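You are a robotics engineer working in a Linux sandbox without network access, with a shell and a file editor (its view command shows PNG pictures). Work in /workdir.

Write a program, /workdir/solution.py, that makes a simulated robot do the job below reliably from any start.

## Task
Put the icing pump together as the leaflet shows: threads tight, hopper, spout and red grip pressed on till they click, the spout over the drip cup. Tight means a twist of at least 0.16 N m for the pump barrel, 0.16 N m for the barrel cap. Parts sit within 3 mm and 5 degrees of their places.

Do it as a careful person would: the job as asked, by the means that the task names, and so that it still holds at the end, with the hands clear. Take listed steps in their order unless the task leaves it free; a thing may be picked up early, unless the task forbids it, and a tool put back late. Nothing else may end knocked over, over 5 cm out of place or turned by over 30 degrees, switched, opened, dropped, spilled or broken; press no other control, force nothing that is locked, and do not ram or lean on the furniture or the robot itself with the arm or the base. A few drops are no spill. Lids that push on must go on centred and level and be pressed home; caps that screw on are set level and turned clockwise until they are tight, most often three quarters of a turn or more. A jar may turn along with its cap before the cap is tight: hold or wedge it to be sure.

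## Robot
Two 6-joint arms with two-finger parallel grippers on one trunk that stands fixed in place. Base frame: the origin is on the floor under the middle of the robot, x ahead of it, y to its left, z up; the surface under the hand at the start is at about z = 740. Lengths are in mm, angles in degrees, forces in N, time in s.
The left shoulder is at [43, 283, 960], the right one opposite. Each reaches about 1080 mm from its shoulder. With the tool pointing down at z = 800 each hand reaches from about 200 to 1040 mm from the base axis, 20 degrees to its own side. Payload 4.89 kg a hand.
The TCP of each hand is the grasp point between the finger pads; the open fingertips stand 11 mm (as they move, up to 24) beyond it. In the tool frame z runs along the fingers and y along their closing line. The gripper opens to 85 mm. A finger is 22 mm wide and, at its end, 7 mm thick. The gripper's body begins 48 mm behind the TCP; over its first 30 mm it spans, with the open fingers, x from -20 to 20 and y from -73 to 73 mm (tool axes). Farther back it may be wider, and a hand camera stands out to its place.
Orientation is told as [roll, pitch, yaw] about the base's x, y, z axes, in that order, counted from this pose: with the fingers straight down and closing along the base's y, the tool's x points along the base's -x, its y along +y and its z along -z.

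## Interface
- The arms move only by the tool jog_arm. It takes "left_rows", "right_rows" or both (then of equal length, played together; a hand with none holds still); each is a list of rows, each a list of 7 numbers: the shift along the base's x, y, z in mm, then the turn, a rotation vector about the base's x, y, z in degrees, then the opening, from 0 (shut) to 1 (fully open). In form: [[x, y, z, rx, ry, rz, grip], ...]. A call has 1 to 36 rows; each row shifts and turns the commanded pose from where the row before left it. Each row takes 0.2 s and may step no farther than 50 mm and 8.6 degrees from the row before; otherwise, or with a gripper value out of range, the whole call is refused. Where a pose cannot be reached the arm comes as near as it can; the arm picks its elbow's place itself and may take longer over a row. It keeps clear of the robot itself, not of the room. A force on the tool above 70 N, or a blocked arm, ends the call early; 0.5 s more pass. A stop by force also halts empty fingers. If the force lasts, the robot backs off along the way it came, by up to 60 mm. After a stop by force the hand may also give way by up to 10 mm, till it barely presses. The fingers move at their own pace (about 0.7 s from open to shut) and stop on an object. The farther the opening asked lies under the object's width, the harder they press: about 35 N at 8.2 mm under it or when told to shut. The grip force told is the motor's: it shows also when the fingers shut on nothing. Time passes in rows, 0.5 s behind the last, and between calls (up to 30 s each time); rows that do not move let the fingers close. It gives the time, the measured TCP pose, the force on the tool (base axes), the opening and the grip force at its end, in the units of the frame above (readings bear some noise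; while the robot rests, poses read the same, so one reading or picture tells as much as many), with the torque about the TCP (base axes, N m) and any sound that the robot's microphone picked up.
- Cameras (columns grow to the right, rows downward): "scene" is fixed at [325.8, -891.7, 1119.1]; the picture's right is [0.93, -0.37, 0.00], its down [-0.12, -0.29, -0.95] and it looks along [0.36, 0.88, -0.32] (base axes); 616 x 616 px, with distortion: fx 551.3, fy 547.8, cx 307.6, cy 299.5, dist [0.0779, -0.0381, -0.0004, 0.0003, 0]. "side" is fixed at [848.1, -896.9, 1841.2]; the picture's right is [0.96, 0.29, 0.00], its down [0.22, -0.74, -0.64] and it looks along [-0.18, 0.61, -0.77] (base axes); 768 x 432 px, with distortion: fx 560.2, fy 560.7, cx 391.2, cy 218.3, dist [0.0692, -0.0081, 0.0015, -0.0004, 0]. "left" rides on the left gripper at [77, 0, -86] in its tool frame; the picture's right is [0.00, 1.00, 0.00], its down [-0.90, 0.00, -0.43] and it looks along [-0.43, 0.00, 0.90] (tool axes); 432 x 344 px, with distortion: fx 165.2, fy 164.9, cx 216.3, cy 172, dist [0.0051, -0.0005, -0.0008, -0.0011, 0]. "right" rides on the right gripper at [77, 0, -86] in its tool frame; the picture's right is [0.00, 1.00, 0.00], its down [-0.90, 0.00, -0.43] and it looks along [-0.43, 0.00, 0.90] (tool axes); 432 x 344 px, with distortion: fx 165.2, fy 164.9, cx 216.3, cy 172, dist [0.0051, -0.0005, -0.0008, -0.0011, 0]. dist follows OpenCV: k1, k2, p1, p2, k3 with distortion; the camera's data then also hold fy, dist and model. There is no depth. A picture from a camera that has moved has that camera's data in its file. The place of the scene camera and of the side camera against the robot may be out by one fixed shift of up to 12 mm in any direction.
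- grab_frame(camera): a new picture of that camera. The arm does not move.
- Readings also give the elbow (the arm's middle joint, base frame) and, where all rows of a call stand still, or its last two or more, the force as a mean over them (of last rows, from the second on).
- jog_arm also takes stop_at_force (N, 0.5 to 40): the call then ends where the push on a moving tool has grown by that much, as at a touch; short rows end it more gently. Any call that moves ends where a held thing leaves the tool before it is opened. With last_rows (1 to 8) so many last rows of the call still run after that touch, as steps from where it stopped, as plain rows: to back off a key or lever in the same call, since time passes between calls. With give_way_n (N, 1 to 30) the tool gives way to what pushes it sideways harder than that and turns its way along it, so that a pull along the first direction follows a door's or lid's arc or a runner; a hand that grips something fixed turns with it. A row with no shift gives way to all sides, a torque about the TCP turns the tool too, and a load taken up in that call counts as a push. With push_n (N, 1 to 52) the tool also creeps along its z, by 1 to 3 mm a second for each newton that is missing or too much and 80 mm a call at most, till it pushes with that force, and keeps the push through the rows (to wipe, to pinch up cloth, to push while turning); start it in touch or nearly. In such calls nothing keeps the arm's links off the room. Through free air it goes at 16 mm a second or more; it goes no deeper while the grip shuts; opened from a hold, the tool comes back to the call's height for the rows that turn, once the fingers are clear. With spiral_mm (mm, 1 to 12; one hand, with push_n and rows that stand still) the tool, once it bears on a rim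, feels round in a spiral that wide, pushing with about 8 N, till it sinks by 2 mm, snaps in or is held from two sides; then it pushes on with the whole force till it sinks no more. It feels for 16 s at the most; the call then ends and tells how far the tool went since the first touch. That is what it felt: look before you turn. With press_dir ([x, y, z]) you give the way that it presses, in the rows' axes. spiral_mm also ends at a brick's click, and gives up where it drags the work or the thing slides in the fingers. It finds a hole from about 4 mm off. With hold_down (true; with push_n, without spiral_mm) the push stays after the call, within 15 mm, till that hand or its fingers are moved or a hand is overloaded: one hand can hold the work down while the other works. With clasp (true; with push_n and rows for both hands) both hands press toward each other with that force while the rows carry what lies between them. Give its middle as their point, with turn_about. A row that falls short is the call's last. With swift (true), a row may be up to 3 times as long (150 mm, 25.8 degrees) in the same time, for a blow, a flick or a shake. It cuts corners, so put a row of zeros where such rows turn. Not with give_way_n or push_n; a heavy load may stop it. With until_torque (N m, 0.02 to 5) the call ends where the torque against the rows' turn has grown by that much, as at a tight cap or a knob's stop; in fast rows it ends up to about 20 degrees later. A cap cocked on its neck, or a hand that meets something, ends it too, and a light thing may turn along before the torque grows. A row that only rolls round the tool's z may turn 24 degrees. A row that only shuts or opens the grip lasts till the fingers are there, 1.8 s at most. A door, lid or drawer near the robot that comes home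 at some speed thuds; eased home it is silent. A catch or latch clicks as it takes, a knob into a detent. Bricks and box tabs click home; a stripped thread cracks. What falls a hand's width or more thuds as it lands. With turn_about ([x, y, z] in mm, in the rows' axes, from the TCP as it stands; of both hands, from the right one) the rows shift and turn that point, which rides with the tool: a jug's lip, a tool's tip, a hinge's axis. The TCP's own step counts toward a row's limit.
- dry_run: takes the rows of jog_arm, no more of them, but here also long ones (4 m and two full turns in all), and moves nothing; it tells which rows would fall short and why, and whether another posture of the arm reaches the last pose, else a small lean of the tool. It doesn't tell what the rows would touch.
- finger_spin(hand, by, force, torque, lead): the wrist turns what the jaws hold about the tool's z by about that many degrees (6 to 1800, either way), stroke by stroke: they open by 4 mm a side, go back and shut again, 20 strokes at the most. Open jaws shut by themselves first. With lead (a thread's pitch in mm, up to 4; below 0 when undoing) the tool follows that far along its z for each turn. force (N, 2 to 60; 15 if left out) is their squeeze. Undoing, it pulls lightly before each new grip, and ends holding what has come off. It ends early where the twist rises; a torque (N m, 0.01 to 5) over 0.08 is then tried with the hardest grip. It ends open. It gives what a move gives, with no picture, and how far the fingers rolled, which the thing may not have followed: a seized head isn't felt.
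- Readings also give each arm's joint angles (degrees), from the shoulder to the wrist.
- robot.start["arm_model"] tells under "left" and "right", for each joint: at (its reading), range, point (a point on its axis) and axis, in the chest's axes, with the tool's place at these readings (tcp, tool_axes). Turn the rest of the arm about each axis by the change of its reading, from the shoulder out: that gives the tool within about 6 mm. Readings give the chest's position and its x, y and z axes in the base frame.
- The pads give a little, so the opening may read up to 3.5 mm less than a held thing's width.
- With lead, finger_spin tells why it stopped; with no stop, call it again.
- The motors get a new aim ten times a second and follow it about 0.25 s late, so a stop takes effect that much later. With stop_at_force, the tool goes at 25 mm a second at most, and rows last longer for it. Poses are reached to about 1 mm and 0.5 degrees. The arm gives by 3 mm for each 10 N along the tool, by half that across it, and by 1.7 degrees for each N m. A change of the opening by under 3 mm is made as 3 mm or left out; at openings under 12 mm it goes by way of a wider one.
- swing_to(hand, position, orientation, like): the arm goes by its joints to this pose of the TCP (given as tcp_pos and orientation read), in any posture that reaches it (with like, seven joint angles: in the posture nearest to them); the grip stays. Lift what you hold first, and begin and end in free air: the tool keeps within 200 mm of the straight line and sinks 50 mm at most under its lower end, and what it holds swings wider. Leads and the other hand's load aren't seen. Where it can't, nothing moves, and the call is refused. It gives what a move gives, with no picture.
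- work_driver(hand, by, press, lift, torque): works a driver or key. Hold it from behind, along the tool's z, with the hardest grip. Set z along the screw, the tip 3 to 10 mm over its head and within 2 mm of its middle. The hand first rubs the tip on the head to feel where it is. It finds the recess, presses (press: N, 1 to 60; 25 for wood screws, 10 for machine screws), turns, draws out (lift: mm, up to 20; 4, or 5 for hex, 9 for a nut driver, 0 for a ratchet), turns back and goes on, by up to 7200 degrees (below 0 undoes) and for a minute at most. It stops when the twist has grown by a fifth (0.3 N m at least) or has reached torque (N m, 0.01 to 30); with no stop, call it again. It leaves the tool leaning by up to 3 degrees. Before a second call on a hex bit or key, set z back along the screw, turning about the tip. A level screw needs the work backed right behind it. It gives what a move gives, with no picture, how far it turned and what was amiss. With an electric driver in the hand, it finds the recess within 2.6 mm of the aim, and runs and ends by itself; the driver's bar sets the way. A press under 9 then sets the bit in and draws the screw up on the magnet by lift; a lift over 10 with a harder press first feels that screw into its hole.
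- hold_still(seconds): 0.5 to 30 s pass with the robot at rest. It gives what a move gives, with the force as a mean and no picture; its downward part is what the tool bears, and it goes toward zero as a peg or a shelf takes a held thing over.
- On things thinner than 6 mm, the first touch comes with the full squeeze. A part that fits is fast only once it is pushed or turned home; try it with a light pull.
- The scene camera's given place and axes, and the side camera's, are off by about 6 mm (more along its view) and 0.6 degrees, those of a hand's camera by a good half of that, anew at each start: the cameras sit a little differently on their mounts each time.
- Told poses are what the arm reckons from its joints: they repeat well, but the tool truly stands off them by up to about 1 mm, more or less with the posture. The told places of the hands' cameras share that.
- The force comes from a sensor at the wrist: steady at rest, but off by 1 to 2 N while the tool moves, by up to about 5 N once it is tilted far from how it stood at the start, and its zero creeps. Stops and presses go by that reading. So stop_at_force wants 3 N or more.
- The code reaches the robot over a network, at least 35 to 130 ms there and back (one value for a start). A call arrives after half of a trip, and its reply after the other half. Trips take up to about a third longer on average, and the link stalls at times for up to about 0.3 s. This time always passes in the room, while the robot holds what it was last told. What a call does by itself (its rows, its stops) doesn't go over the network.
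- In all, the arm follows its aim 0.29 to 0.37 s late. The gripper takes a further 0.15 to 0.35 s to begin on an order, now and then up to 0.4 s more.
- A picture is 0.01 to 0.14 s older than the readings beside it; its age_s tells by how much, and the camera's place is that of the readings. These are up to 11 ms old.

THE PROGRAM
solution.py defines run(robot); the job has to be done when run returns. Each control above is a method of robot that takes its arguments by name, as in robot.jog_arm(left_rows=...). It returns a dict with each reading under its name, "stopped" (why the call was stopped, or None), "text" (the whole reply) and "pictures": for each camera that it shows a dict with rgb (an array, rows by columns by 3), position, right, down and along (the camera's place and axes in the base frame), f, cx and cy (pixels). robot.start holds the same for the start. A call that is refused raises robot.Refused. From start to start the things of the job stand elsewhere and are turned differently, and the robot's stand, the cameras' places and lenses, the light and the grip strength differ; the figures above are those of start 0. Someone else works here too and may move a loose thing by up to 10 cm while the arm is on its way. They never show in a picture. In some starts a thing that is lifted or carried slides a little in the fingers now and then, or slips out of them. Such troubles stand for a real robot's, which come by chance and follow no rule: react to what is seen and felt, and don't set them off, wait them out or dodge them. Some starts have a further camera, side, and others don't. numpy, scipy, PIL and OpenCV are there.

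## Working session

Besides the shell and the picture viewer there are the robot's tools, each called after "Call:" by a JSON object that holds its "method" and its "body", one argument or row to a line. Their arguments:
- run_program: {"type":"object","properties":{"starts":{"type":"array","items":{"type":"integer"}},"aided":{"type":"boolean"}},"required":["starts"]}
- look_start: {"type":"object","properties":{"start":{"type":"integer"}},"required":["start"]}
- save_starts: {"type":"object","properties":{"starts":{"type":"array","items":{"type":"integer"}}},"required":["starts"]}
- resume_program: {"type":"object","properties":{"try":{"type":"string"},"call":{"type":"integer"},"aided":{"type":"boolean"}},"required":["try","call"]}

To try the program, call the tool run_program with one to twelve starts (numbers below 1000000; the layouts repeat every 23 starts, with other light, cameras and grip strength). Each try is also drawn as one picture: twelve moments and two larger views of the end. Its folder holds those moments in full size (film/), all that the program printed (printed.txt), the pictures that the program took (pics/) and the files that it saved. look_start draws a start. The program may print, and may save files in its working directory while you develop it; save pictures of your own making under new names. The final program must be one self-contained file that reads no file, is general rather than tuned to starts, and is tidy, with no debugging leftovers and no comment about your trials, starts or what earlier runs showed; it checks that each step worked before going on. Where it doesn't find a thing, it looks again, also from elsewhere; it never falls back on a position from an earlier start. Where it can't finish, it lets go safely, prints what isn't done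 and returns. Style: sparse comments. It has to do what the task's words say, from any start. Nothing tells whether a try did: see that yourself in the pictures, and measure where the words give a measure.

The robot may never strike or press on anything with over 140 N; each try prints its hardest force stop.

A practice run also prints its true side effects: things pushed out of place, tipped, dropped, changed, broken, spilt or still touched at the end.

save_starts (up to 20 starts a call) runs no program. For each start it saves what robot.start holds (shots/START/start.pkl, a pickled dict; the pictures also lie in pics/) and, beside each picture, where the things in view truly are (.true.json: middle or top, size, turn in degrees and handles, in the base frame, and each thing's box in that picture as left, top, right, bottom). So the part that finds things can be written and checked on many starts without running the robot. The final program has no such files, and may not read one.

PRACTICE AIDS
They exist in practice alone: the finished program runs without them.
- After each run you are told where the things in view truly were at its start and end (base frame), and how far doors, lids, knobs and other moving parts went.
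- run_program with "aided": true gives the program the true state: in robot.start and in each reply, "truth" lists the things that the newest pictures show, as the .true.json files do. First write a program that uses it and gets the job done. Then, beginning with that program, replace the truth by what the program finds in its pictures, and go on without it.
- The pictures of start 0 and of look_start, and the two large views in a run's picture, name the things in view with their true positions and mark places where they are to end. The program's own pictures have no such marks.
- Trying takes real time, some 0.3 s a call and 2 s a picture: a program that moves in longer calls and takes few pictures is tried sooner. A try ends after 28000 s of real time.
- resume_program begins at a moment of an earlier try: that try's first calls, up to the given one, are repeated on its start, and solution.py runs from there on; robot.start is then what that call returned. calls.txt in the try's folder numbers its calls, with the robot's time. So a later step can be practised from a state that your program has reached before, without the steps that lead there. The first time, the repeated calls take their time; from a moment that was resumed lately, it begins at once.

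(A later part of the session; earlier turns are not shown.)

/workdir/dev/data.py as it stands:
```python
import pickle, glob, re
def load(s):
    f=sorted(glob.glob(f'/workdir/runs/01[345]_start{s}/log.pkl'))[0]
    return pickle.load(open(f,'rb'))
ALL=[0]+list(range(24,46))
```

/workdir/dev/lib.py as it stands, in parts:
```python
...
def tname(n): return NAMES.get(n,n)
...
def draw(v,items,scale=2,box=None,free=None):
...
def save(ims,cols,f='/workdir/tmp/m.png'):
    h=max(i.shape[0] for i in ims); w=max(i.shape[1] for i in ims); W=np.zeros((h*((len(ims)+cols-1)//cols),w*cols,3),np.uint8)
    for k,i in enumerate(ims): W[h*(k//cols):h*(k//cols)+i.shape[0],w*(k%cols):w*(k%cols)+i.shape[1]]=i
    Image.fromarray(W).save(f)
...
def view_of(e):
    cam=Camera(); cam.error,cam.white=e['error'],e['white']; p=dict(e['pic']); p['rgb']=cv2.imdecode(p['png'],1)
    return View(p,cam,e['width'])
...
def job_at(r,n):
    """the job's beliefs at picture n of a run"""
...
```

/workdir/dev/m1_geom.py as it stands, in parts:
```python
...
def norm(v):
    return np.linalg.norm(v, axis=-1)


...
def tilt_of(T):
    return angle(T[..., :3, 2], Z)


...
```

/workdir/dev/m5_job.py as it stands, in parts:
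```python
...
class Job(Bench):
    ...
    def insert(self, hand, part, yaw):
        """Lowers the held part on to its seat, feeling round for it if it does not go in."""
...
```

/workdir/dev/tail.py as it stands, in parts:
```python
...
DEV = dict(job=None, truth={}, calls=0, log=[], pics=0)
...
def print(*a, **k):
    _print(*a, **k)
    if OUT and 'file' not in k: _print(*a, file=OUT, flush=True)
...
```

```bash
cd /workdir && grep -h "flat leaflet" runs/018_*/dbg.txt runs/017_*/printed.txt runs/016_*/printed.txt | cut -c1-200; cat > tmp/a.py <<'E'
import sys; sys.path.insert(0,'/workdir/dev')
from lib import *
job,pics=job_at('018_start44',33)
ims=[draw(view_of(pics[n]),[(job.leaflet.shape,job.leaflet.pose)],scale=1) for n in (5,6,7,8,13,14,15,16,17,18,19,25,26,27)]
save(ims,4)
print(job.leaflet.pose, DEV['truth']['pump leaflet'])
E
python tmp/a.py
```

```text
  [34 p16 73s] flat leaflet [941.7  25.3 879.6] t1 {err [-0.3  9.3  6.6] 1} 0.37
  [34 p16 74s] flat leaflet [980.6 -23.5 871.5] t0 {err [-4.4 -3.5 -1.5] 0} 0.49
  [34 p16 74s] flat leaflet [994.5 109.4 875.9] t3 {err [6.5 1.4 2.9] 3} 0.62
  [34 p16 78s] flat leaflet [980.8 -70.7 871.5] t0 {err [-4.2 -0.7 -1.5] 0} 0.43
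  [34 p16 75s] flat leaflet [977.7 119.2 882.4] t4 {err [-12.3   2.2   9.4] 4} 0.54
  [34 p16 74s] flat leaflet [935.5 -12.  871.5] t0 {err [ 0.5  8.  -1.5] 0} 0.40
  [34 p16 73s] flat leaflet [990.6  90.9 874.9] t1 {err [1.6 0.9 1.9] 1} 0.45
  [34 p16 73s] flat leaflet [941.5  45.6 871.5] t0 {err [-0.5  0.6 -1.5] 0} 0.49
  [34 p16 76s] flat leaflet [940.8  33.1 871.5] t0 {err [-0.2 -2.9 -1.5] 0} 0.50
  [34 p16 76s] flat leaflet [985.6 105.9 871.5] t0 {err [ 2.6  3.9 -1.5] 0} 0.55
  [34 p16 74s] flat leaflet [1007.4 -252.8  878.5] t1 {err [ -16.6 -251.8    5.5] 1} 0.27
  [34 p16 77s] flat leaflet [1014.7 -189.7  883.2] t7 {err [-17.3 -90.7  10.2] 7} 0.41
  [34 p16 72s] flat leaflet [936.5  36.  871.5] t0 {err [ 1.5  6.  -1.5] 0} 0.43
  [34 p16 74s] flat leaflet [1001.2   78.7  871.5] t0 {err [ 4.2 14.7 -1.5] 0} 0.46
  [34 p16 74s] flat leaflet [975.7  84.2 871.5] t0 {err [-9.3  4.2 -1.5] 0} 0.36
  [34 p16 74s] flat leaflet [940.5  59.7 871.5] t0 {err [-1.5 -1.3 -1.5] 0} 0.47
  [34 p16 74s] flat leaflet [936.   24.8 878.9] t2 {err [-9.  -2.2  5.9] 2} 0.55
  [34 p16 73s] flat leaflet [932.2 134.4 871.5] t0 {err [-2.8  4.4 -1.5] 0} 0.49
  [34 p16 76s] flat leaflet [ 944.4 -124.1  871.5] t0 {err [-2.6 -0.1 -1.5] 0} 0.42
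  [34 p16 76s] flat leaflet [928.7 -21.7 880.8] t6 {err [-12.3   1.3   7.8] 6} 0.52
  [34 p16 76s] flat leaflet [985.6 117.6 871.5] t0 {err [ 2.6 15.6 -1.5] 0} 0.49
  [34 p16 76s] flat leaflet [978.3  19.  878.5] t3 {err [-8.7  1.   5.5] 3} 0.56
  [34 p16 77s] flat leaflet [1036.7  -99.7  871.5] t0 {err [ 4.7 -0.7 -1.5] 0} 0.47
  [34 p16 74s] flat leaflet [921.9  24.  880.3] t4 {err [-13.1  -6.    7.3] 4} 0.52
  [35 p16 74s] flat leaflet [943.9  11.1 882.6] t1 {err [ 1.9 -4.9  9.6] 1} 0.34
  [35 p16 75s] flat leaflet [986.2 -24.  875.3] t4 {err [ 1.2 -4.   2.3] 4} 0.49
  [34 p16 74s] flat leaflet [993.7  77.3 871.5] t0 {err [-0.3 -2.7 -1.5] 0} 0.53
[[   0.02    1.      0.   1035.23]
 [  -1.      0.02   -0.   -188.53]
 [  -0.     -0.      1.    740.  ]
 [   0.      0.      0.      1.  ]] {'name': 'pump leaflet', 'centre': [1032.0, -99.0, 873.0], 'size': [420.0, 193.0, 265.0], 'yaw': -89.0, 'tilt': 0, 'foot_top_z': [740.0, 1005.0]}
```

View /workdir/tmp/m.png

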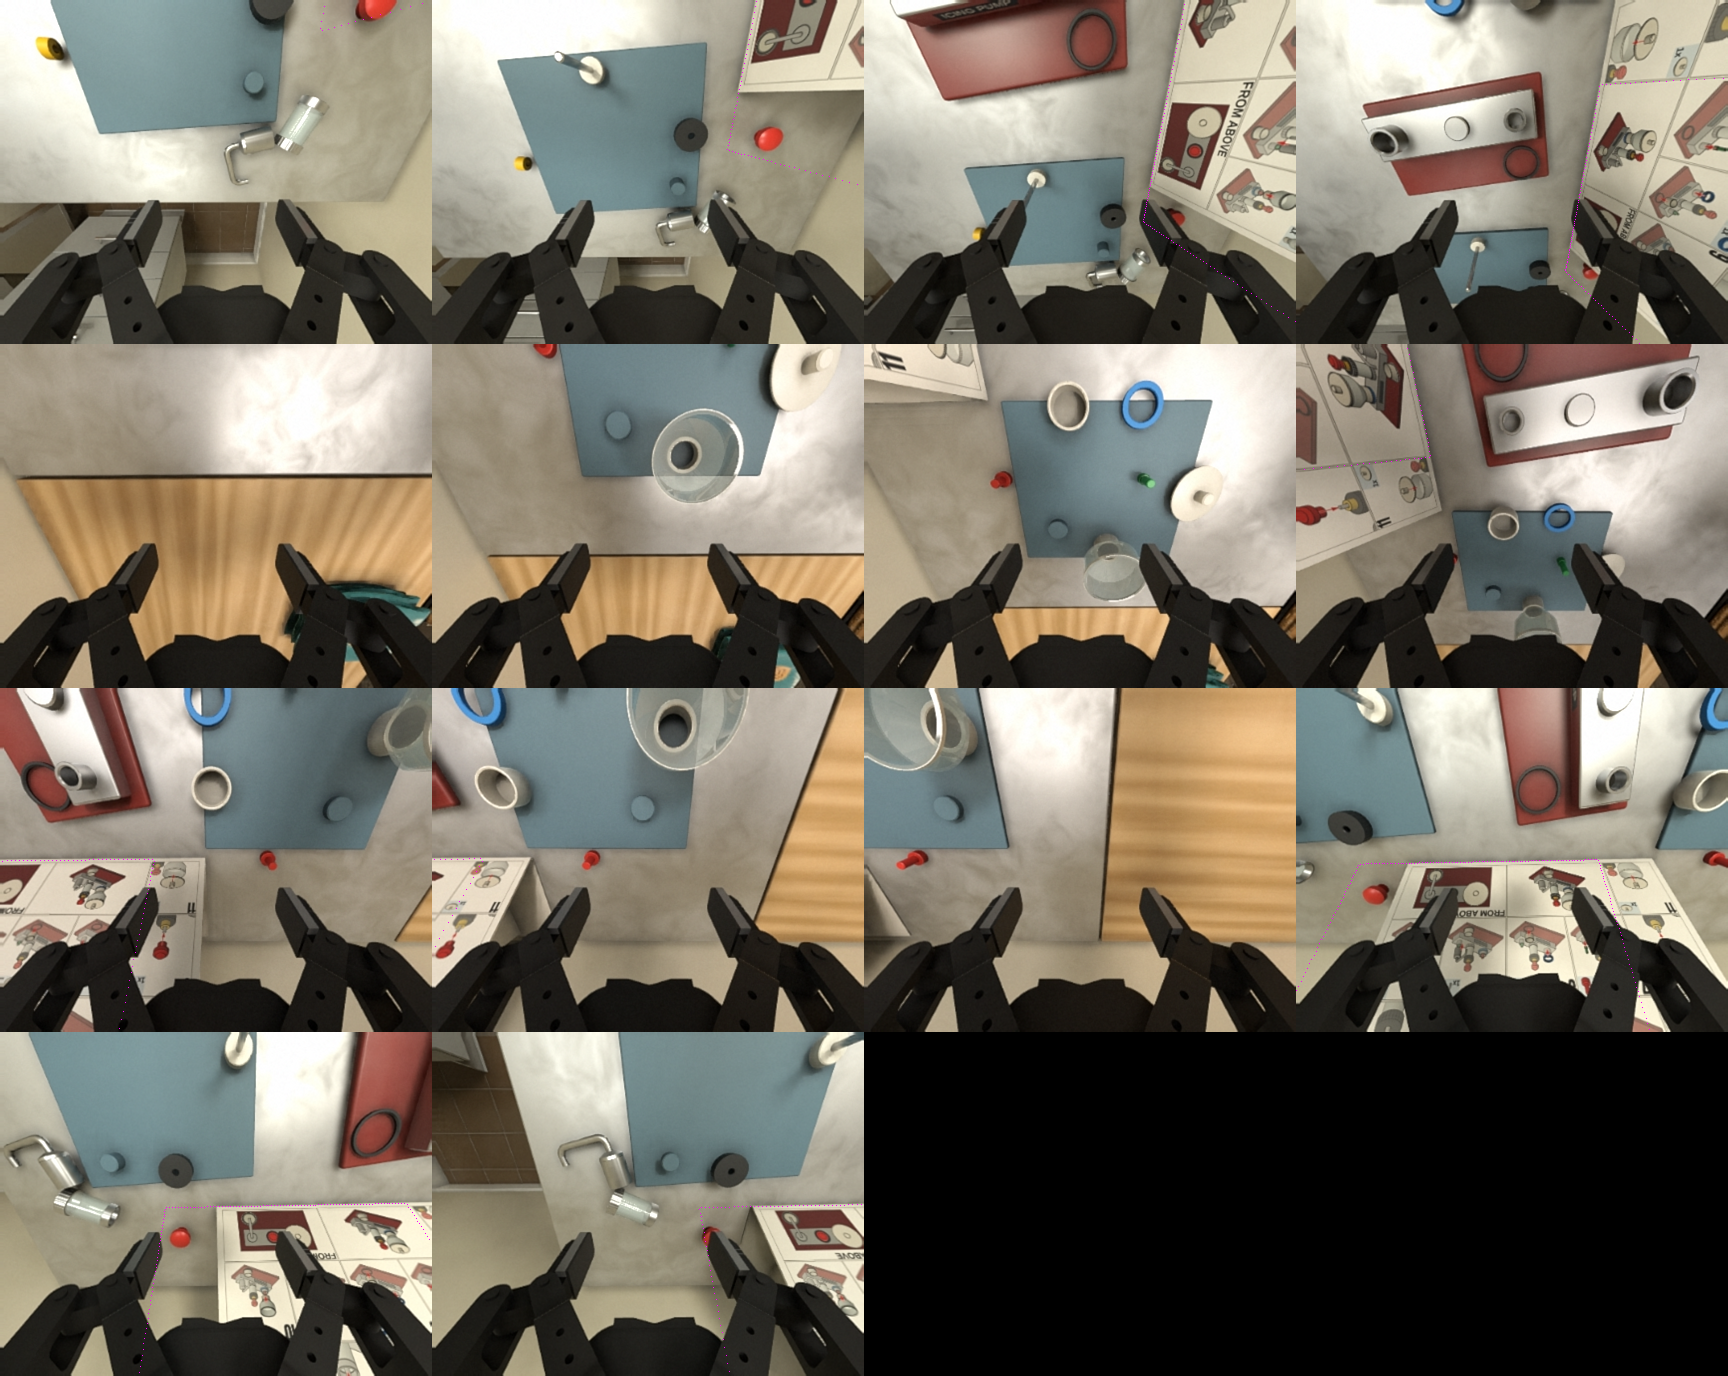

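```bash
cd /workdir && for s in 37 44; do echo "== $s"; awk '/===== lid/{p=1} p' runs/018_start$s/dbg.txt | grep -v neighbour | cut -c1-230 | head -22; done; echo "== 35";  awk '/===== spout/{p=1} /===== hopper/{p=0} p' runs/018_start35/dbg.txt | grep -v neighbour | cut -c1-230 | head -30
```

```text
== 37
  [824 p226 2187s] ===== lid
  [831 p229 2203s] track lid [562.  380.  762.1] t12 {err [-0.   0.   0.1] -0} [0.58 0.58 0.20 0.19 0.17 0.22] False
  [831 p229 2203s] plan left [-10.20 [19.60 13 30 0 None 0] 35.60 True 0.00 168.10 [705.59  29.62 879.99] 0.01]
  [834 p230 2211s] pre-grasp lid [561.8 380.4 762.3] t12 {err [-0.2  0.4  0.3] -0} 0.62 [-0.2   0.28  0.17]
  [837 p230 2217s] gripped 19.30 33.80
  [840 p230 2226s] DROP lid [691.4  62.7 922.6] t1 {err [  41.4 -150.3  162.6] -7} 21
lid: the lid was dropped for the test
  [847 p233 2240s] track lid [705.   30.1 877.8] t180 {err [  55.  -182.9  117.8] 172} [0.06 0.32 0.16 0.15 0.26 0.12 0.08 0.06 0.08] False
  [853 p236 2256s] track lid [705.8  29.8 878.2] t180 {err [  55.8 -183.2  118.2] 172} [0.09 0.35 0.29 0.22 0.15 0.15 0.12 0.11 0.13] False
  [853 p236 2256s] plan left None
  [861 p239 2283s] track lid [705.6  28.4 879.1] t180 {err [  55.6 -184.6  119.1] 172} [0.10 0.39 0.34 0.32 0.15 0.13 0.10 0.08 0.13] False
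  [861 p239 2283s] plan right None
  [868 p242 2310s] track lid [705.4  29.9 877.9] t180 {err [  55.4 -183.1  117.9] 172} [0.09 0.36 0.27 0.23 0.16 0.16 0.14 0.12 0.13] False
  [868 p242 2310s] plan left None
  [876 p245 2336s] track lid [705.6  28.4 879.2] t180 {err [  55.6 -184.6  119.2] 172} [0.10 0.38 0.33 0.28 0.15 0.11 0.09 0.09 0.13] False
  [876 p245 2336s] plan right None
  [883 p248 2362s] track lid [705.8  30.1 878.5] t180 {err [  55.8 -182.9  118.5] 172} [0.09 0.37 0.29 0.20 0.14 0.13 0.13 0.12 0.12] False
  [883 p248 2362s] plan left None
  [890 p251 2388s] track lid [705.3  28.5 879.3] t180 {err [  55.3 -184.5  119.3] 172} [0.10 0.39 0.36 0.28 0.13 0.12 0.11 0.10 0.15] False
  [890 p251 2388s] plan right None
lid: there is no way to take it
  [898 p254 2415s] sits lid [706.5  30.6 890.7] t3 {err [  56.5 -182.4  130.7] -5} True 0.36 [-0.49 -0.15 -4.26] 4.48 3.36
== 44
  [1218 p460 3135s] ===== lid
  [1225 p463 3153s] track lid [622.2 239.  762.3] t12 {err [ 0.2  0.  -0.7] -0} [0.59 0.59 0.50 0.23 0.22 0.24] False
  [1225 p463 3153s] plan left [-10.20 [19.60 13 30 0 None 0] 35.60 True 0.00 168.32 [649.99 -46.68 879.98] 0.01]
  [1228 p464 3161s] pre-grasp lid [621.6 239.3 762.4] t12 {err [-0.4  0.3 -0.6] -0} 0.59 [-0.52  0.18  0.13]
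  [1231 p464 3168s] gripped 19.50 40.20
  [1234 p464 3176s] DROP lid [649.2 -47.  923.9] t0 {err [  40.2 -211.   162.9] -9} 14
lid: the lid was dropped for the test
  [1241 p467 3188s] sits lid [650.6 -47.7 890.1] t5 {err [  41.6 -211.7  129.1] -4} True 0.34 [ 0.88  0.05 -4.87] 5.07 4.81
  [1247 p470 3199s] track lid [650.2 -46.1 882.4] t180 {err [  41.2 -210.1  121.4] 171} [0.10 0.33 0.28 0.26 0.17 0.15 0.13 0.12 0.10] False
  [1247 p470 3199s] plan left None
  [1255 p473 3228s] track lid [649.8 -47.8 879.8] t180 {err [  40.8 -211.8  118.8] 171} [0.10 0.32 0.28 0.22 0.22 0.20 0.15 0.13 0.13] False
  [1255 p473 3228s] plan right None
  [1262 p476 3254s] track lid [649.6 -46.7 879.3] t180 {err [  40.6 -210.7  118.3] 171} [0.09 0.36 0.25 0.24 0.13 0.13 0.13 0.12 0.09] False
  [1262 p476 3254s] plan left None
  [1269 p479 3281s] track lid [650.9 -45.5 878.2] t180 {err [  41.9 -209.5  117.2] 171} [0.10 0.39 0.28 0.19 0.20 0.15 0.14 0.11 0.14] False
  [1269 p479 3281s] plan right None
  [1276 p482 3306s] track lid [650.2 -46.2 880.4] t180 {err [  41.2 -210.2  119.4] 171} [0.10 0.37 0.26 0.22 0.13 0.12 0.12 0.11 0.10] False
  [1276 p482 3306s] plan left None
  [1283 p485 3333s] track lid [651.  -45.8 878.3] t180 {err [  42.  -209.8  117.3] 171} [0.09 0.38 0.26 0.25 0.19 0.16 0.11 0.02 0.13] False
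  [1283 p485 3333s] plan right None
lid: there is no way to take it
  [1290 p488 3359s] sits lid [650.3 -47.8 890.2] t5 {err [  41.3 -211.8  129.2] -4} True 0.36 [ 0.74 -0.04 -4.7 ] 4.88 4.73
== 35
  [504 p195 1251s] ===== spout
  [511 p198 1276s] base base [703.  -13.  780.4] t0 {err [-1.   0.   3.4] 0} 0.64 [-1.11 -0.4 ]
  [517 p201 1292s] track spout [ 732.8 -470.4  759. ] t75 {err [-1.2  0.6 -1. ] 0} [0.45 0.23 0.22 0.11 0.11 0.13] False
  [517 p201 1292s] plan right [0.80 [35.80 0 44 0 None 0] 51.80 False 35.00 139.83 [448.61 100.83 740.  ] 0.00]
  [520 p202 1303s] pre-grasp spout [ 732.4 -469.   759.1] t75 {err [-1.6  2.  -0.9] 0} 0.48 [-0.26  1.56  0.06]
  [523 p202 1309s] gripped 34.70 30.90
  [526 p202 1318s] heard thud
  [526 p202 1318s] DROP spout [561.8 -27.  893.4] t25 {err [  0.8 151.  139.4] -73} 21
spout: the spout was dropped for the test
  [534 p205 1336s] track spout [ 565.2 -163.2  757.7] t90 {err [ 4.2 14.8  3.7] -8} [0.03 0.19 0.15 0.08 0.03 0.03] False
  [580 p227 1428s] guess spout [ 560.  -177.3  754. ] t97 {err [-1.   0.7 -0. ] -1} [0.53 0.11 0.09 0.05 0.05 0.04]
  [580 p227 1428s] guess spout [801.   22.3 768.1] t95 {err [240.  200.3  14.1] -3} [0.25 0.25 0.22 0.17 0.16 0.14]
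  [587 p230 1464s] track spout [ 560.6 -177.9  754.1] t97 {err [-0.4  0.1  0.1] -1} [0.54 0.54 0.17 0.10 0.08 0.04] False
  [593 p233 1481s] track spout [ 560.4 -178.   754.5] t97 {err [-0.6 -0.   0.5] -1} [0.54 0.25 0.14 0.10 0.09 0.08] False
  [593 p233 1481s] plan right [25.10 [35.80 0 44 0 None 0] 44.80 False 95.00 164.94 [512.6  137.8  757.84] 90.00]
  [596 p234 1498s] pre-grasp spout [ 559.8 -177.   754.3] t97 {err [-1.2  1.   0.3] -1} 0.39 [-0.67  0.4  -0.36]
  [599 p234 1504s] gripped 35.60 30.60
  [603 p235 1512s] in hand spout [478.7  99.7 792.6] t90 {err [-1.3 -0.3  0.6] -2} 0.37 0.45 [-0.73  0.   -0.29] [-0.    0.25 -0.  ] 0.86
  [605 p235 1518s] set down spout [479.5  99.9 752.2] t90 {err [-0.5 -0.1 -0.8] -0} [ 0.46  0.45 -0.47]
  [614 p238 1534s] track spout [479.6 100.2 752.2] t89 {err [-0.4  0.2  0.2] -1} [0.55 0.55 0.30 0.23 0.14 0.10] False
  [614 p238 1534s] plan right [-4.00 [35.80 0 44 0 None 0] 51.80 False 35.00 126.29 [448.61 100.83 740.  ] 0.00]
  [617 p239 1547s] pre-grasp spout [478.3  99.5 751.7] t90 {err [-1.7 -0.5 -0.3] -0} 0.50 [-1.57 -0.56  0.37]
  [620 p239 1554s] gripped 35.60 31.00
  [625 p240 1567s] in hand spout [480.7 102.7 820.3] t0 {err [-0.3  0.7  0.3] -1} 0.23 0.38 [-0.5   0.   -0.47] [-0.   -0.15  0.  ] 0.73
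  [627 p240 1572s] set down spout [480.9 100.7 778.8] t0 {err [-0.1  0.7 -1.2] 0} [-0.17  0.09 -0.8 ]
  [636 p243 1590s] track spout [480.2 100.2 779.5] t0 {err [-0.8  0.2  0.5] 0} [0.69 0.69 0.48 0.43 0.42 0.19] True
  [636 p243 1590s] plan right [-11.70 [35.80 0 44 0 None 0] 51.80 False 0.00 180.00 [464.28 128.03 740.  ] 0.00]
  [639 p244 1605s] pre-grasp spout [480.6 100.6 779.5] t0 {err [-0.4  0.6  0.5] 0} 0.37 [ 0.33  0.3  -0.  ]
  [642 p244 1612s] gripped 35.60 31.20
  [646 p245 1618s] in hand spout [480.3  99.8 820.2] t0 {err [ 0.3 -0.2  0.2] -1} 0.25 0.26 [-0.35  0.04 -0.09] [-0.01 -0.3   0.01] 0.52
```

```bash
cd /workdir && echo "== 0";  awk '/===== inlet/{p=1} /===== outlet/{p=0} p' runs/018_start0/dbg.txt | grep -v neighbour | cut -c1-230 | head -16; echo "== 39";  awk '/===== outlet/{p=1} /===== ring/{p=0} p' runs/018_start39/dbg.txt | cut -c1-230 | head -20; cat dev/t_drops.py
```

```text
== 0
  [432 p199 1070s] ===== inlet valve
  [438 p202 1082s] base base [647.6  61.5 780.4] t0 {err [-0.4  0.5  3.4] 0} 0.57 [-0.53 -0.15]
  [444 p205 1096s] track inlet valve [494.6 190.  758.9] t0 {err [-0.4 -0.  -0.1] 0} [0.63 0.62 0.24 0.18 0.14 0.11] True
  [444 p205 1096s] plan left [-8.50 [12.70 15 38 0 None 0] 28.70 False 0.00 180.00 [440.  250.6 740. ] 0.00]
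  [447 p206 1109s] pre-grasp inlet valve [494.7 189.7 758.9] t0 {err [-0.3 -0.3 -0.1] 0} 0.55 [ 0.06 -0.22 -0.  ]
  [450 p206 1116s] gripped 12.80 34.90
  [453 p206 1121s] DROP inlet valve [478.2 208.4 814.1] t0 {err [-9.8 10.4 55.1] 0} 3
inlet valve: the inlet valve was dropped for the test
  [461 p209 1138s] track inlet valve [487.9 198.1 758.9] t0 {err [-0.1  0.1 -0.1] 0} [0.09 0.62 0.24 0.20 0.20 0.14] True
  [461 p209 1138s] plan left [-8.60 [12.70 15 38 0 None 0] 28.70 False 0.00 180.00 [440.  250.6 740. ] 0.00]
  [464 p210 1152s] pre-grasp inlet valve [487.8 198.3 758.9] t0 {err [-0.2  0.3 -0.1] 0} 0.45 [-0.1   0.26 -0.  ]
  [467 p210 1158s] gripped 12.80 35.00
  [471 p211 1165s] in hand inlet valve [440.1 250.9 799.1] t2 {err [ 0.1 -0.1  0.1] 1} 0.25 0.32 [-0.73  0.   -0.06] [-0. -2. -0.] 0.83
  [473 p211 1169s] set down inlet valve [439.7 251.  759.1] t0 {err [-0.3  0.   0.1] 0} [-0.44  0.4   0.2 ]
  [482 p214 1190s] track inlet valve [439.7 250.9 758.9] t0 {err [-0.3 -0.1 -0.1] 0} [0.64 0.65 0.29 0.23 0.17 0.12] True
  [482 p214 1190s] plan left [-9.00 [12.70 15 38 0 None 0] 28.70 False 0.00 180.00 [440.  250.6 740. ] 0.00]
== 39
  [578 p255 1475s] ===== outlet valve
  [585 p258 1494s] track outlet valve [705.8 240.5 768.9] t0 {err [-0.2  0.5 -0.1] 0} [0.56 0.56 0.26 0.25 0.17 0.28] True
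  [585 p258 1494s] neighbour ring [623.6 309.5 754.3] t0 {err [-0.4  0.5  0.3] 0} [0.83] True
  [585 p258 1494s] neighbour cup [759.7 265.5 765.1] t0 {err [-0.3  0.5  0.1] 0} [0.83] True
  [585 p258 1494s] plan left [-10.40 [12 15 38 0 None 0] 28 False 0.00 180.00 [500.   210.54 740.  ] 0.00]
  [588 p259 1510s] pre-grasp outlet valve [705.3 239.8 768.9] t0 {err [-0.7 -0.2 -0.1] 0} 0.41 [-0.5  -0.76  0.  ]
  [591 p259 1517s] gripped 12.00 40.60
  [594 p259 1523s] DROP outlet valve [589.2 223.4 813.7] t0 {err [-38.8  -6.6  44.7] 0} 7
outlet valve: the outlet valve was dropped for the test
  [602 p262 1541s] track outlet valve [628.2 230.2 768.9] t0 {err [ 0.2  0.2 -0.1] 0} [0.00 0.60 0.30 0.21 0.19 0.29] True
  [608 p265 1555s] track outlet valve [628.1 230.2 768.8] t0 {err [ 0.1  0.2 -0.2] 0} [0.60 0.61 0.31 0.25 0.16 0.31] True
  [608 p265 1555s] neighbour ring [623.7 309.5 754.3] t0 {err [-0.3  0.5  0.3] 0} [0.85] True
  [608 p265 1555s] neighbour cup [759.9 265.5 765.1] t0 {err [-0.1  0.5  0.1] 0} [0.72] True
  [608 p265 1555s] plan left [-11.00 [12 15 38 0 None 0] 28 False 0.00 180.00 [500.   210.54 740.  ] 0.00]
  [612 p266 1576s] pre-grasp outlet valve [628.2 230.3 768.8] t0 {err [ 0.2  0.3 -0.2] 0} 0.46 [ 0.07  0.13 -0.  ]
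  [615 p266 1583s] gripped 12.00 41.10
  [619 p267 1590s] in hand outlet valve [500.8 210.6 798.9] t0 {err [ 0.8  0.6 -0.1] 0} 0.27 0.26 [-0.19  0.   -0.09] [ 0.   -0.05  0.  ] 0.22
  [621 p267 1594s] set down outlet valve [500.7 210.1 758.7] t0 {err [ 0.7  0.1 -0.3] 0} [ 0.78 -0.44 -0.2 ]
  [630 p270 1615s] track outlet valve [500.2 210.3 758.8] t0 {err [ 0.2  0.3 -0.2] 0} [0.71 0.71 0.32 0.31 0.17 0.32] True
  [630 p270 1615s] neighbour ring [624.2 309.7 754.3] t0 {err [0.2 0.7 0.3] 0} [0.77] True
exec(open('/workdir/dev/lib.py').read())
import glob,collections
out=collections.defaultdict(list)
for f in sorted(glob.glob(f'/workdir/runs/{sys.argv[1]}_start*')):
    r=os.path.basename(f); L=run_log(r); ks=re.findall(r'DROP (.*?) \[.* (\d+)\n',open(f+'/dbg.txt').read()); i=0
    for j,e in enumerate(L):
        if e['kind']=='est' and e['tag']=='DROP':
            n=e['name']; c=apply(e['T'],make_parts()[n].shape.centre) if 0 else e['T'][:3,3]; ts=[t for p in L[j:j+40] if p['kind']=='pic' for t in p['truth'] or [] if t['name']==tname(n)]
            t=ts[min(2,len(ts)-1)] if ts else None
            out[n].append(f"{r[9:]}:k{ks[i][1]} h{c[2]-740:.0f} t{tilt_of(e['T']):.0f}>"+(f"{norm(c[:2]-t['centre'][:2]):.0f}mm t{t['tilt']}" if t else '?')); i+=1
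for n,v in out.items(): print(n,' | '.join(v))
```

```bash
cd /workdir && python dev/t_drops.py 018 2>&1 | cut -c1-420; cat > tmp/a.py <<'E'
import sys; sys.path.insert(0,'/workdir/dev')
from lib import *
for r,n,name in (('018_start35',243,'spout'),('018_start0',214,'inlet valve'),('018_start39',270,'outlet valve')):
    job,pics=job_at(r,n); print(r,'base',job.base.middle)
    for p in job.parts.values():
        if p.pose is not None and norm(p.middle-job.base.middle)<200 and p not in job.fitted: print('  ',p.name,p.middle,tilt_of(p.pose),DEV['truth'][tname(p.name)]['centre'])
E
python tmp/a.py
```

```text
barrel 0:k6 h76 t80>569mm t92 | 24:k2 h69 t78>604mm t92 | 29:k10 h118 t62>161mm t92 | 31:k7 h52 t35>51mm t92 | 33:k5 h151 t85>70mm t92 | 35:k18 h79 t23>774mm t92 | 37:k3 h75 t84>35mm t83 | 38:k9 h61 t40>96mm t92 | 39:k0 h84 t94>437mm t92 | 41:k11 h68 t63>97mm t90 | 42:k10 h85 t45>47mm t93 | 44:k0 h102 t88>99mm t92
inlet valve 0:k3 h55 t0>14mm t0 | 24:k0 h82 t0>17mm t0 | 29:k0 h60 t0>57mm t0 | 31:k8 h180 t0>59mm t0 | 33:k11 h131 t0>70mm t0 | 35:k7 h72 t0>34mm t0 | 37:k12 h86 t0>37mm t103 | 39:k10 h74 t0>39mm t103 | 41:k8 h56 t44>86mm t103 | 42:k7 h130 t0>62mm t70
outlet valve 0:k8 h81 t0>74mm t95 | 24:k4 h105 t0>63mm t0 | 29:k2 h64 t0>52mm t0 | 31:k0 h58 t0>15mm t0 | 33:k5 h71 t0>84mm t75 | 35:k0 h130 t0>41mm t95 | 37:k5 h155 t0>67mm t95 | 38:k11 h205 t0>57mm t95 | 39:k7 h55 t0>39mm t0 | 41:k16 h206 t0>164mm t0 | 42:k3 h204 t0>2mm t0 | 44:k0 h59 t0>23mm t0
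ring 0:k2 h88 t0>72mm t0 | 24:k7 h107 t0>76mm t19 | 31:k13 h155 t0>59mm t13 | 33:k6 h91 t0>22mm t0 | 35:k10 h157 t0>65mm t12 | 37:k6 h102 t0>67mm t0 | 39:k6 h87 t0>44mm t0 | 42:k5 h69 t0>35mm t0 | 44:k10 h157 t0>151mm t161
spout 0:k7 h89 t0>134mm t90 | 24:k14 h118 t69>151mm t90 | 29:k13 h50 t0>65mm t90 | 31:k10 h63 t50>83mm t89 | 33:k9 h97 t84>100mm t90 | 35:k21 h131 t25>129mm t98 | 37:k10 h100 t0>20mm t23 | 38:k2 h66 t59>96mm t87 | 39:k4 h57 t47>77mm t90 | 41:k20 h80 t13>43mm t90 | 42:k12 h74 t92>78mm t90 | 44:k9 h85 t0>90mm t90
hopper 0:k12 h96 t0>93mm t68 | 24:k9 h102 t0>123mm t68 | 29:k8 h80 t0>56mm t68 | 33:k7 h75 t1>102mm t68 | 35:k11 h180 t0>131mm t81 | 38:k4 h80 t0>12mm t68 | 41:k0 h63 t0>26mm t68 | 44:k0 h62 t0>72mm t68
lid 0:k6 h158 t0>59mm t0 | 24:k0 h139 t11>18mm t8 | 33:k21 h181 t0>54mm t152 | 35:k17 h162 t0>47mm t0 | 37:k21 h168 t1>156mm t8 | 39:k14 h166 t3>66mm t0 | 41:k8 h161 t0>180mm t180 | 42:k8 h164 t5>111mm t152 | 44:k14 h169 t0>215mm t9
cup 24:k13 h130 t0>155mm t0 | 29:k6 h55 t0>80mm t0 | 31:k13 h86 t0>140mm t0 | 35:k0 h130 t0>1mm t0 | 37:k8 h55 t0>52mm t0 | 38:k5 h205 t0>24mm t0 | 39:k6 h130 t0>35mm t0 | 41:k2 h184 t0>10mm t24 | 42:k7 h195 t0>47mm t0 | 44:k12 h55 t0>54mm t18
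piston 29:k8 h134 t0>64mm t0 | 31:k13 h127 t0>52mm t98 | 33:k4 h116 t0>77mm t0 | 37:k11 h140 t0>64mm t0 | 38:k0 h108 t0>26mm t0 | 41:k15 h122 t0>50mm t0 | 42:k2 h132 t0>13mm t0
cap 29:k18 h178 t0>138mm t180 | 31:k10 h149 t0>26mm t180 | 37:k7 h183 t4>44mm t34 | 38:k5 h136 t0>61mm t0 | 41:k1 h131 t0>4mm t0 | 42:k0 h137 t0>3mm t0 | 44:k9 h160 t0>75mm t0
collar 33:k18 h174 t0>44mm t0 | 37:k12 h182 t0>63mm t0 | 38:k4 h61 t45>31mm t0 | 41:k12 h166 t0>63mm t0 | 44:k15 h171 t0>190mm t0
grip 33:k12 h73 t90>29mm t64 | 37:k21 h177 t0>49mm t71 | 42:k15 h169 t0>121mm t180
018_start35 base [702.97 -12.99 780.45]
   barrel [692.45  31.28 854.76] 29.326022249688165 [-106.0, 322.0, 22.0]
018_start0 base [647.59  61.45 780.45]
   barrel [731.55  15.61 807.9 ] 89.272190055891 [319.0, -698.0, 22.0]
   outlet valve [704.83 232.98 768.85] 0.0001375476775163065 [705.0, 233.0, 769.0]
018_start39 base [612.44  11.54 780.45]
   barrel [673.51  73.08 809.84] 91.50902298152904 [830.0, -818.0, 22.0]
```

```bash
cd /workdir && for s in 29 31; do echo "== $s"; awk '/===== cap/{p=1} /===== collar/{p=0} p' runs/018_start$s/dbg.txt | grep -v neighbour | cut -c1-200 | head -18; done; grep -h -B1 SLID runs/01[678]_*/printed.txt runs/018_*/dbg.txt | grep "in hand" | cut -c1-220
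```

```text
== 29
  [184 p62 536s] ===== cap
  [191 p65 552s] track cap [ 890.7 -318.3  748. ] t0 {err [-0.3 -0.3 -0. ] 0} [0.89 0.89 0.50 0.28 0.16 0.50] True
  [191 p65 552s] plan right [-10.70 [49.60 0 16 0 None 0] 65.60 True 0.00 180.00 [597.93  27.67 861.  ] 0.01]
  [194 p66 560s] pre-grasp cap [ 890.6 -318.   748. ] t0 {err [-0.4  0.  -0. ] 0} 0.68 [-0.1   0.29 -0.  ]
  [197 p66 567s] gripped 49.20 34.80
  [200 p66 575s] DROP cap [613.1   9.5 925.9] t0 {err [-28.9 134.5 167.9] -180} 18
cap: the cap was dropped for the test
  [207 p69 592s] track cap [ 641.3 -124.6  758. ] t180 {err [-0.7  0.4 -0. ] -0} [0.02 0.16 0.13 0.11 0.61 0.60 0.40 0.18 0.62] True
  [213 p72 608s] track cap [ 641.2 -124.6  758. ] t0 {err [-0.8  0.4 -0. ] -180} [0.72 0.75 0.72 0.39 0.26 0.72] True
  [213 p72 608s] plan right [-10.70 [49.60 0 16 0 None 0] 65.60 True 0.00 180.00 [597.93  27.67 861.  ] 0.01]
  [216 p73 615s] pre-grasp cap [ 641.2 -124.5  758. ] t0 {err [-0.8  0.5 -0. ] -180} 0.57 [-0.01  0.06 -0.  ]
  [219 p73 622s] gripped 48.90 34.80
  [223 p74 631s] hover base base [612.2  55.7 780.4] t0 {err [-0.8 -0.3  3.4] 0} 0.63 [-0.19 -0.07] 0.28
  [223 p74 631s] in hand cap [597.2  28.4 930.7] t0 {err [ 0.2  0.4 -0.3] -180} 0.49 0.51 [ 0.28 -0.01 -0.06] [ 0.   0.2 -0. ] 0.32
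  [225 p74 638s] down 4.32 [-0.41 -0.39]
  [228 p74 657s] SPIRAL 4.01 [-0.94 -0.88]
  [231 p75 662s] hover base base [612.1  55.7 780.4] t0 {err [-0.9 -0.3  3.4] 0} 0.64 [-0.31 -0.05] 0.40
  [231 p75 662s] in hand cap [598.4  27.5 930.2] t0 {err [0.4 0.5 0.2] -180} 0.40 0.46 [ 0.39 -0.03 -0.07] [0.   0.04 0.  ] 0.40
== 31
  [204 p67 608s] ===== cap
  [211 p70 627s] track cap [ 635.8 -299.8  757.9] t0 {err [ 0.8  0.2 -0.1] 0} [0.75 0.75 0.41 0.17 0.15 0.41] True
  [211 p70 627s] plan right [-10.70 [49.60 0 16 0 None 0] 65.60 True 0.00 180.00 [637.85 -27.22 861.  ] 0.02]
  [214 p71 637s] pre-grasp cap [ 640.7 -301.7  757.9] t0 {err [-35.3  85.3  -0.1] 0} 0.00 [ 4.92 -1.98  0.  ]
cap: it has moved
  [222 p74 656s] track cap [ 676.5 -386.4  757.9] t0 {err [ 0.5  0.6 -0.1] 0} [0.00 0.76 0.76 0.46 0.19 0.46] True
  [228 p77 672s] track cap [ 676.9 -387.   758. ] t0 {err [ 0.9  0.  -0. ] 0} [0.80 0.80 0.44 0.44 0.17 0.44] True
  [228 p77 672s] plan right [-10.70 [49.60 0 16 0 None 0] 65.60 True 0.00 180.00 [637.85 -27.22 861.  ] 0.02]
  [231 p78 682s] pre-grasp cap [ 676.9 -386.9  758. ] t0 {err [ 0.9  0.1 -0. ] 0} 0.63 [-0.02  0.05 -0.  ]
  [234 p78 689s] gripped 49.20 37.30
  [237 p78 696s] heard thud
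  [237 p78 696s] DROP cap [ 654.8 -186.2  896.8] t0 {err [ -9.2 -24.2 148.8] -180} 10
cap: the cap was dropped for the test
  [245 p81 714s] track cap [ 664.8 -161.5  747.9] t0 {err [ 0.8  0.5 -0.1] -180} [0.01 0.69 0.68 0.68 0.45 0.68] True
  [245 p81 714s] plan right [-10.70 [49.60 0 16 0 None 0] 65.60 True 0.00 180.00 [637.85 -27.22 861.  ] 0.02]
  [248 p82 726s] pre-grasp cap [ 665.  -161.6  747.9] t0 {err [ 1.   0.4 -0.1] -180} 0.57 [ 0.2  -0.09  0.  ]
  [251 p82 733s] gripped 48.80 37.50
  [255 p83 740s] hover base base [635.9 -59.  780.4] t0 {err [ 0.9 -0.   3.4] 0} 0.58 [-0.08 -0.23] 0.40
  [180 p60 617s] in hand collar [ 541.8 -401.6  790.9] t19 {err [ 0.8 -0.6  0.9] -1} 0.04 0.68 [-1.04 -0.02 -1.36] [-0.    1.46 -0.  ] 2.16
  [282 p87 857s] in hand inlet valve [460.8 258.1 801.4] t17 {err [-0.2 -0.9  0.4] -3} 0.28 0.56 [-0.27  0.04 -0.69] [0.   2.62 0.  ] 2.49
  [520 p163 1432s] in hand spout [747.7  86.2 888.3] t2 {err [-0.3  1.2  1.3] -0} 0.22 0.41 [ 2.75 -0.01  0.6 ] [-0.01  1.75  0.  ] 3.42
  [528 p164 1450s] in hand spout [746.9  86.6 885.3] t3 {err [-0.1  1.6  2.3] -1} 0.19 0.41 [ 3.59 -0.03  1.72] [-0.    2.81 -0.  ] 6.03
  [619 p185 1683s] in hand lid [583.9 115.5 926.1] t3 {err [-0.1 -0.5 -1.9] -0} 0.26 0.58 [ 0.06 -0.01 -1.84] [ 0.    2.59 -0.  ] 3.95
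  [281 p101 806s] in hand grip [ 635.7 -239.7  807.5] t2 {err [-3.3 -0.7  1.5] 1} 0.28 0.51 [ 2.73  0.01 -4.42] [-0.    1.53  0.  ] 5.32
  [360 p121 1000s] in hand outlet valve [637.2 105.  852.7] t1 {err [-1.8  0.  -2.3] -0} 0.30 0.44 [-1.9   0.01  2.23] [-0.    0.71  0.  ] 3.30
  [385 p127 1056s] in hand ring [526.9 -12.  853.5] t2 {err [-0.1 -1.  -0.5] 2} 0.33 0.64 [-1.32  0.03  0.26] [-0.   -1.51 -0.  ] 1.63
  [83 p37 229s] in hand barrel [ 738.5 -138.5  827.6] t1 {err [-0.5  0.5  0.6] -0} 0.21 0.43 [-0.74 -0.03 -1.45] [ 0.   -0.49  0.  ] 1.66
  [131 p48 410s] in hand piston [692.8  78.3 936.9] t1 {err [-1.2  2.3 -0.1] 1} 0.31 0.50 [ 1.98  0.04 -0.29] [-0.01 -0.68 -0.  ] 3.17
  [154 p54 464s] in hand cap [694.4  74.2 928.6] t1 {err [ 0.4  1.2 -1.4] -2} 0.20 0.37 [0.15 0.04 1.56] [-0.    0.72 -0.  ] 1.88
  [180 p60 614s] in hand collar [693.3  73.3 930.5] t4 {err [-0.7  0.3  1.5] 4} 0.24 0.36 [ 2.65  0.01 -1.62] [ 0.    3.45 -0.  ] 3.51
  [190 p61 647s] in hand collar [693.9  73.4 929.1] t3 {err [-1.1  0.4  1.1] 3} 0.19 0.37 [ 1.74  0.01 -0.46] [ 0.    2.93 -0.  ] 1.99
  [83 p37 229s] in hand barrel [ 520.5 -339.1  801.6] t91 {err [0.5 0.9 0.6] -1} 0.22 0.45 [1.33 0.05 0.43] [ 0.   -0.62  0.02] 1.62
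  [444 p135 1287s] in hand hopper [496.6  35.4 893.1] t1 {err [-1.4 -0.6 -0.9] 1} 0.22 0.38 [-1.98 -0.03  1.02] [ 0.02 -0.51  0.  ] 2.33
  [203 p66 683s] in hand grip [637.4  14.6 938. ] t2 {err [ 0.4 -0.4  0. ] 2} 0.22 0.36 [ 0.73  0.01 -0.42] [-0.   -1.73 -0.  ] 1.79
  [392 p116 1142s] in hand hopper [614.4  98.4 893.1] t0 {err [-0.6 -0.6 -0.9] 0} 0.20 0.37 [-2.06 -0.03  1.1 ] [ 0.02 -0.48  0.  ] 2.43
  [288 p86 872s] in hand outlet valve [622.8 207.2 853. ] t0 {err [-1.2 -0.8 -2. ] -1} 0.26 0.37 [-1.88 -0.    1.7 ] [0.   0.03 0.  ] 2.56
  [282 p90 887s] in hand inlet valve [558.8 -29.6 850.5] t3 {err [ 1.8 -0.6 -4.5] 3} 0.31 0.45 [-2.12 -0.    3.72] [ 0.    2.68 -0.  ] 5.60
  [84 p37 236s] in hand barrel [ 440.4 -519.7  823.6] t10 {err [1.4 0.3 0.6] -3} 0.23 0.38 [ 2.44 -0.02 -1.05] [0.01 0.29 0.02] 2.80
  [429 p129 1232s] in hand lid [551.3  58.3 920.7] t0 {err [-0.7  0.3 -2.3] 0} 0.29 0.42 [-0.36 -0.07  2.35] [ 0.01 -0.45  0.  ] 2.73
  [179 p60 613s] in hand collar [636.3 -15.6 930.3] t2 {err [-1.7  0.4  0.3] 2} 0.43 0.61 [ 1.01 -0.01 -0.79] [-0.   -1.18 -0.  ] 1.66
  [375 p112 1089s] in hand spout [ 658.2 -322.1  801.9] t92 {err [-1.8 -1.1 -1.1] -2} 0.29 0.45 [-0.98  0.01  0.04] [ 0.    2.03 -0.  ] 2.76
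  [451 p131 1279s] in hand hopper [554.8  11.4 891.9] t0 {err [-0.2 -0.6 -0.1] -1} 0.26 0.49 [-0.13 -0.04  2.52] [ 0.01 -0.09  0.  ] 2.59
  [201 p65 688s] in hand collar [736.2 -31.4 929.6] t2 {err [-0.8  1.6  0.6] -178} 0.44 0.67 [ 1.26 -0.   -1.13] [-0.  -1.6  0. ] 2.20
  [310 p92 954s] in hand outlet valve [809.2 -22.5 853.8] t0 {err [-0.8 -1.5 -1.2] -1} 0.27 0.39 [-1.38 -0.    0.98] [ 0.    0.14 -0.  ] 1.78
  [405 p118 1188s] in hand spout [ 701.3 -360.2  828.9] t0 {err [ 0.3  0.8 -0.1] -1} 0.17 0.42 [-1.51  0.04 -0.03] [-0.01 -0.1  -0.01] 1.54
  [160 p57 497s] in hand cap [556.8  -5.8 928.2] t0 {err [ 0.8  0.2 -1.8] 0} 0.41 0.59 [-0.71 -0.01  1.68] [ 0.  -0.3  0. ] 1.94
  [416 p124 1206s] in hand hopper [635.4  30.3 893.9] t0 {err [ 0.4 -0.7 -0.1] 0} 0.25 0.35 [-1.52 -0.03  0.17] [ 0.01 -0.43  0.  ] 1.56
  [888 p308 2217s] in hand outlet valve [ 499.1 -129.   798.7] t6 {err [ 0.1  0.  -1.3] 3} 0.12 0.21 [0.11 0.   1.14] [0.   3.94 0.  ] 1.65
  [1144 p378 2824s] in hand hopper [719.8  21.7 895. ] t0 {err [-0.2 -0.3  1. ] 0} 0.20 0.36 [-1.17  0.   -0.92] [ 0.   -0.06 -0.  ] 1.50
  [706 p270 1727s] in hand hopper [446.6 140.  823.7] t1 {err [0.6 1.  0.7] -0} 0.12 0.35 [-2.62 -0.01  0.53] [-0.03 -0.59  0.01] 2.71
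  [657 p179 2350s] in hand hopper [480.4 319.5 822.4] t1 {err [ 0.4  1.5 -0.6] -0} 0.21 0.51 [ 0.7  -0.03  1.31] [-0.   -0.49  0.  ] 1.84
  [321 p94 1148s] in hand cap [639.  -27.8 930.4] t1 {err [ 1.  -0.8 -0.6] -178} 0.09 0.40 [-1.54  0.02 -1.11] [-0.   -0.61 -0.  ] 2.06
  [689 p191 2305s] in hand spout [718.7 -36.9 887.3] t1 {err [-0.3  0.1  1.3] -2} 0.10 0.26 [2.96 0.03 0.95] [-0.    1.35  0.01] 3.47
  [339 p104 984s] in hand grip [ 526.1 -219.2  794.1] t1 {err [2.1 0.8 0.1] -2} 0.11 0.47 [-0.86  0.01  0.07] [0.   1.41 0.  ] 1.62
  [822 p273 2159s] in hand spout [508.1 101.6 887. ] t2 {err [0.1 0.6 3. ] -3} 0.17 0.30 [ 3.35 -0.02  0.67] [-0.01  2.25 -0.  ] 4.24
  [913 p294 2401s] in hand hopper [ 503.9 -158.7  824. ] t0 {err [ 0.9  0.3 -0. ] -1} 0.25 0.40 [ 1.38 -0.   -1.  ] [ 0.01 -0.37 -0.02] 2.35
  [690 p255 1717s] in hand spout [479.8  99.3 818.8] t1 {err [-0.2  0.3 -1.2] 1} 0.15 0.29 [-0.39  0.06  0.68] [ 0.01 -0.74 -0.01] 1.72
  [1052 p355 2538s] in hand hopper [640.7 241.5 836.8] t1 {err [ 0.7 -0.5  0.8] -1} 0.24 0.38 [ 1.67  0.04 -1.73] [0.   0.95 0.  ] 3.56
  [491 p145 1361s] in hand outlet valve [483.8 241.3 799.2] t8 {err [-0.2  0.3  0.2] 1} 0.22 0.35 [-0.42  0.    0.18] [-0.    2.24 -0.  ] 1.64
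  [699 p204 1871s] in hand spout [541.   47.4 888.1] t2 {err [-1.  -2.6  3.1] -6} 0.15 0.22 [ 3.13 -0.04  0.5 ] [ 0.    1.92 -0.01] 3.63
  [734 p210 1958s] in hand spout [540.7  46.6 886.4] t2 {err [-0.3 -3.4 10.4] 1} 0.19 0.27 [ 2.1  -0.01  4.18] [-0.   -1.99 -0.  ] 6.23
  [761 p213 2032s] in hand spout [ 504.4 -206.2  823.8] t7 {err [-0.6  1.8  7.8] 1} 0.11 0.35 [-10.32  -0.04  -0.58] [ 0.01 -6.98 -0.01] 10.65
  [593 p166 1616s] in hand hopper [658.2 290.1 837.4] t2 {err [ 0.2 -0.9  0.4] -0} 0.16 0.47 [ 1.52  0.03 -2.1 ] [ 0.   -1.48  0.  ] 4.61
  [614 p171 1661s] in hand hopper [659.6  96.1 894. ] t0 {err [-0.4 -0.9  0. ] -1} 0.32 0.46 [ 0.66 -0.02  0.38] [ 0.01 -0.43  0.  ] 1.51
  [1125 p393 2865s] in hand spout [ 639.3 -329.2  827.7] t1 {err [-0.7 -0.2 -0.3] -0} 0.15 0.38 [ 0.61 -0.03  1.14] [ 0.   -0.74 -0.  ] 1.52
  [1146 p398 2915s] in hand spout [689.9  50.9 888.6] t3 {err [ 0.9 -1.1  2.6] 1} 0.19 0.26 [-2.03 -0.05 -1.78] [-0.02 -3.46 -0.01] 3.66
  [729 p225 2036s] in hand hopper [465.4 240.5 824.2] t0 {err [-0.6  0.5  0.2] -1} 0.16 0.37 [-1.68  0.01 -0.12] [-0.04 -0.38  0.01] 1.76
  [106 p44 278s] in hand barrel [ 524.8 -303.6  816.7] t1 {err [-0.2  0.4 -0.3] -0} 0.41 0.63 [-0.46  0.07  1.7 ] [0.01 0.92 0.02] 2.05
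  [291 p90 871s] in hand grip [ 785.5 -223.9  806.1] t91 {err [ 0.5 -0.9  0.1] 1} 0.26 0.67 [ 0.51 -0.01  0.91] [0.   1.27 0.  ] 1.73
  [312 p95 920s] in hand grip [ 785.5 -223.5  803. ] t2 {err [ 0.5 -0.5  0. ] 1} 0.19 0.48 [ 1.18 -0.02  0.4 ] [ 0.    1.71 -0.  ] 1.61
  [230 p72 759s] in hand collar [ 573.  -420.3  791. ] t33 {err [-0.  -0.3 -1. ] -117} 0.16 0.24 [ 1.25 -0.    0.39] [-0.    3.02  0.  ] 1.88
  [1186 p455 3066s] in hand hopper [474.3  99.4 826.1] t2 {err [ 1.3 -1.6  1.1] -1} 0.18 0.40 [-0.89  0.03 -3.21] [-0.   -2.11 -0.  ] 4.28
```

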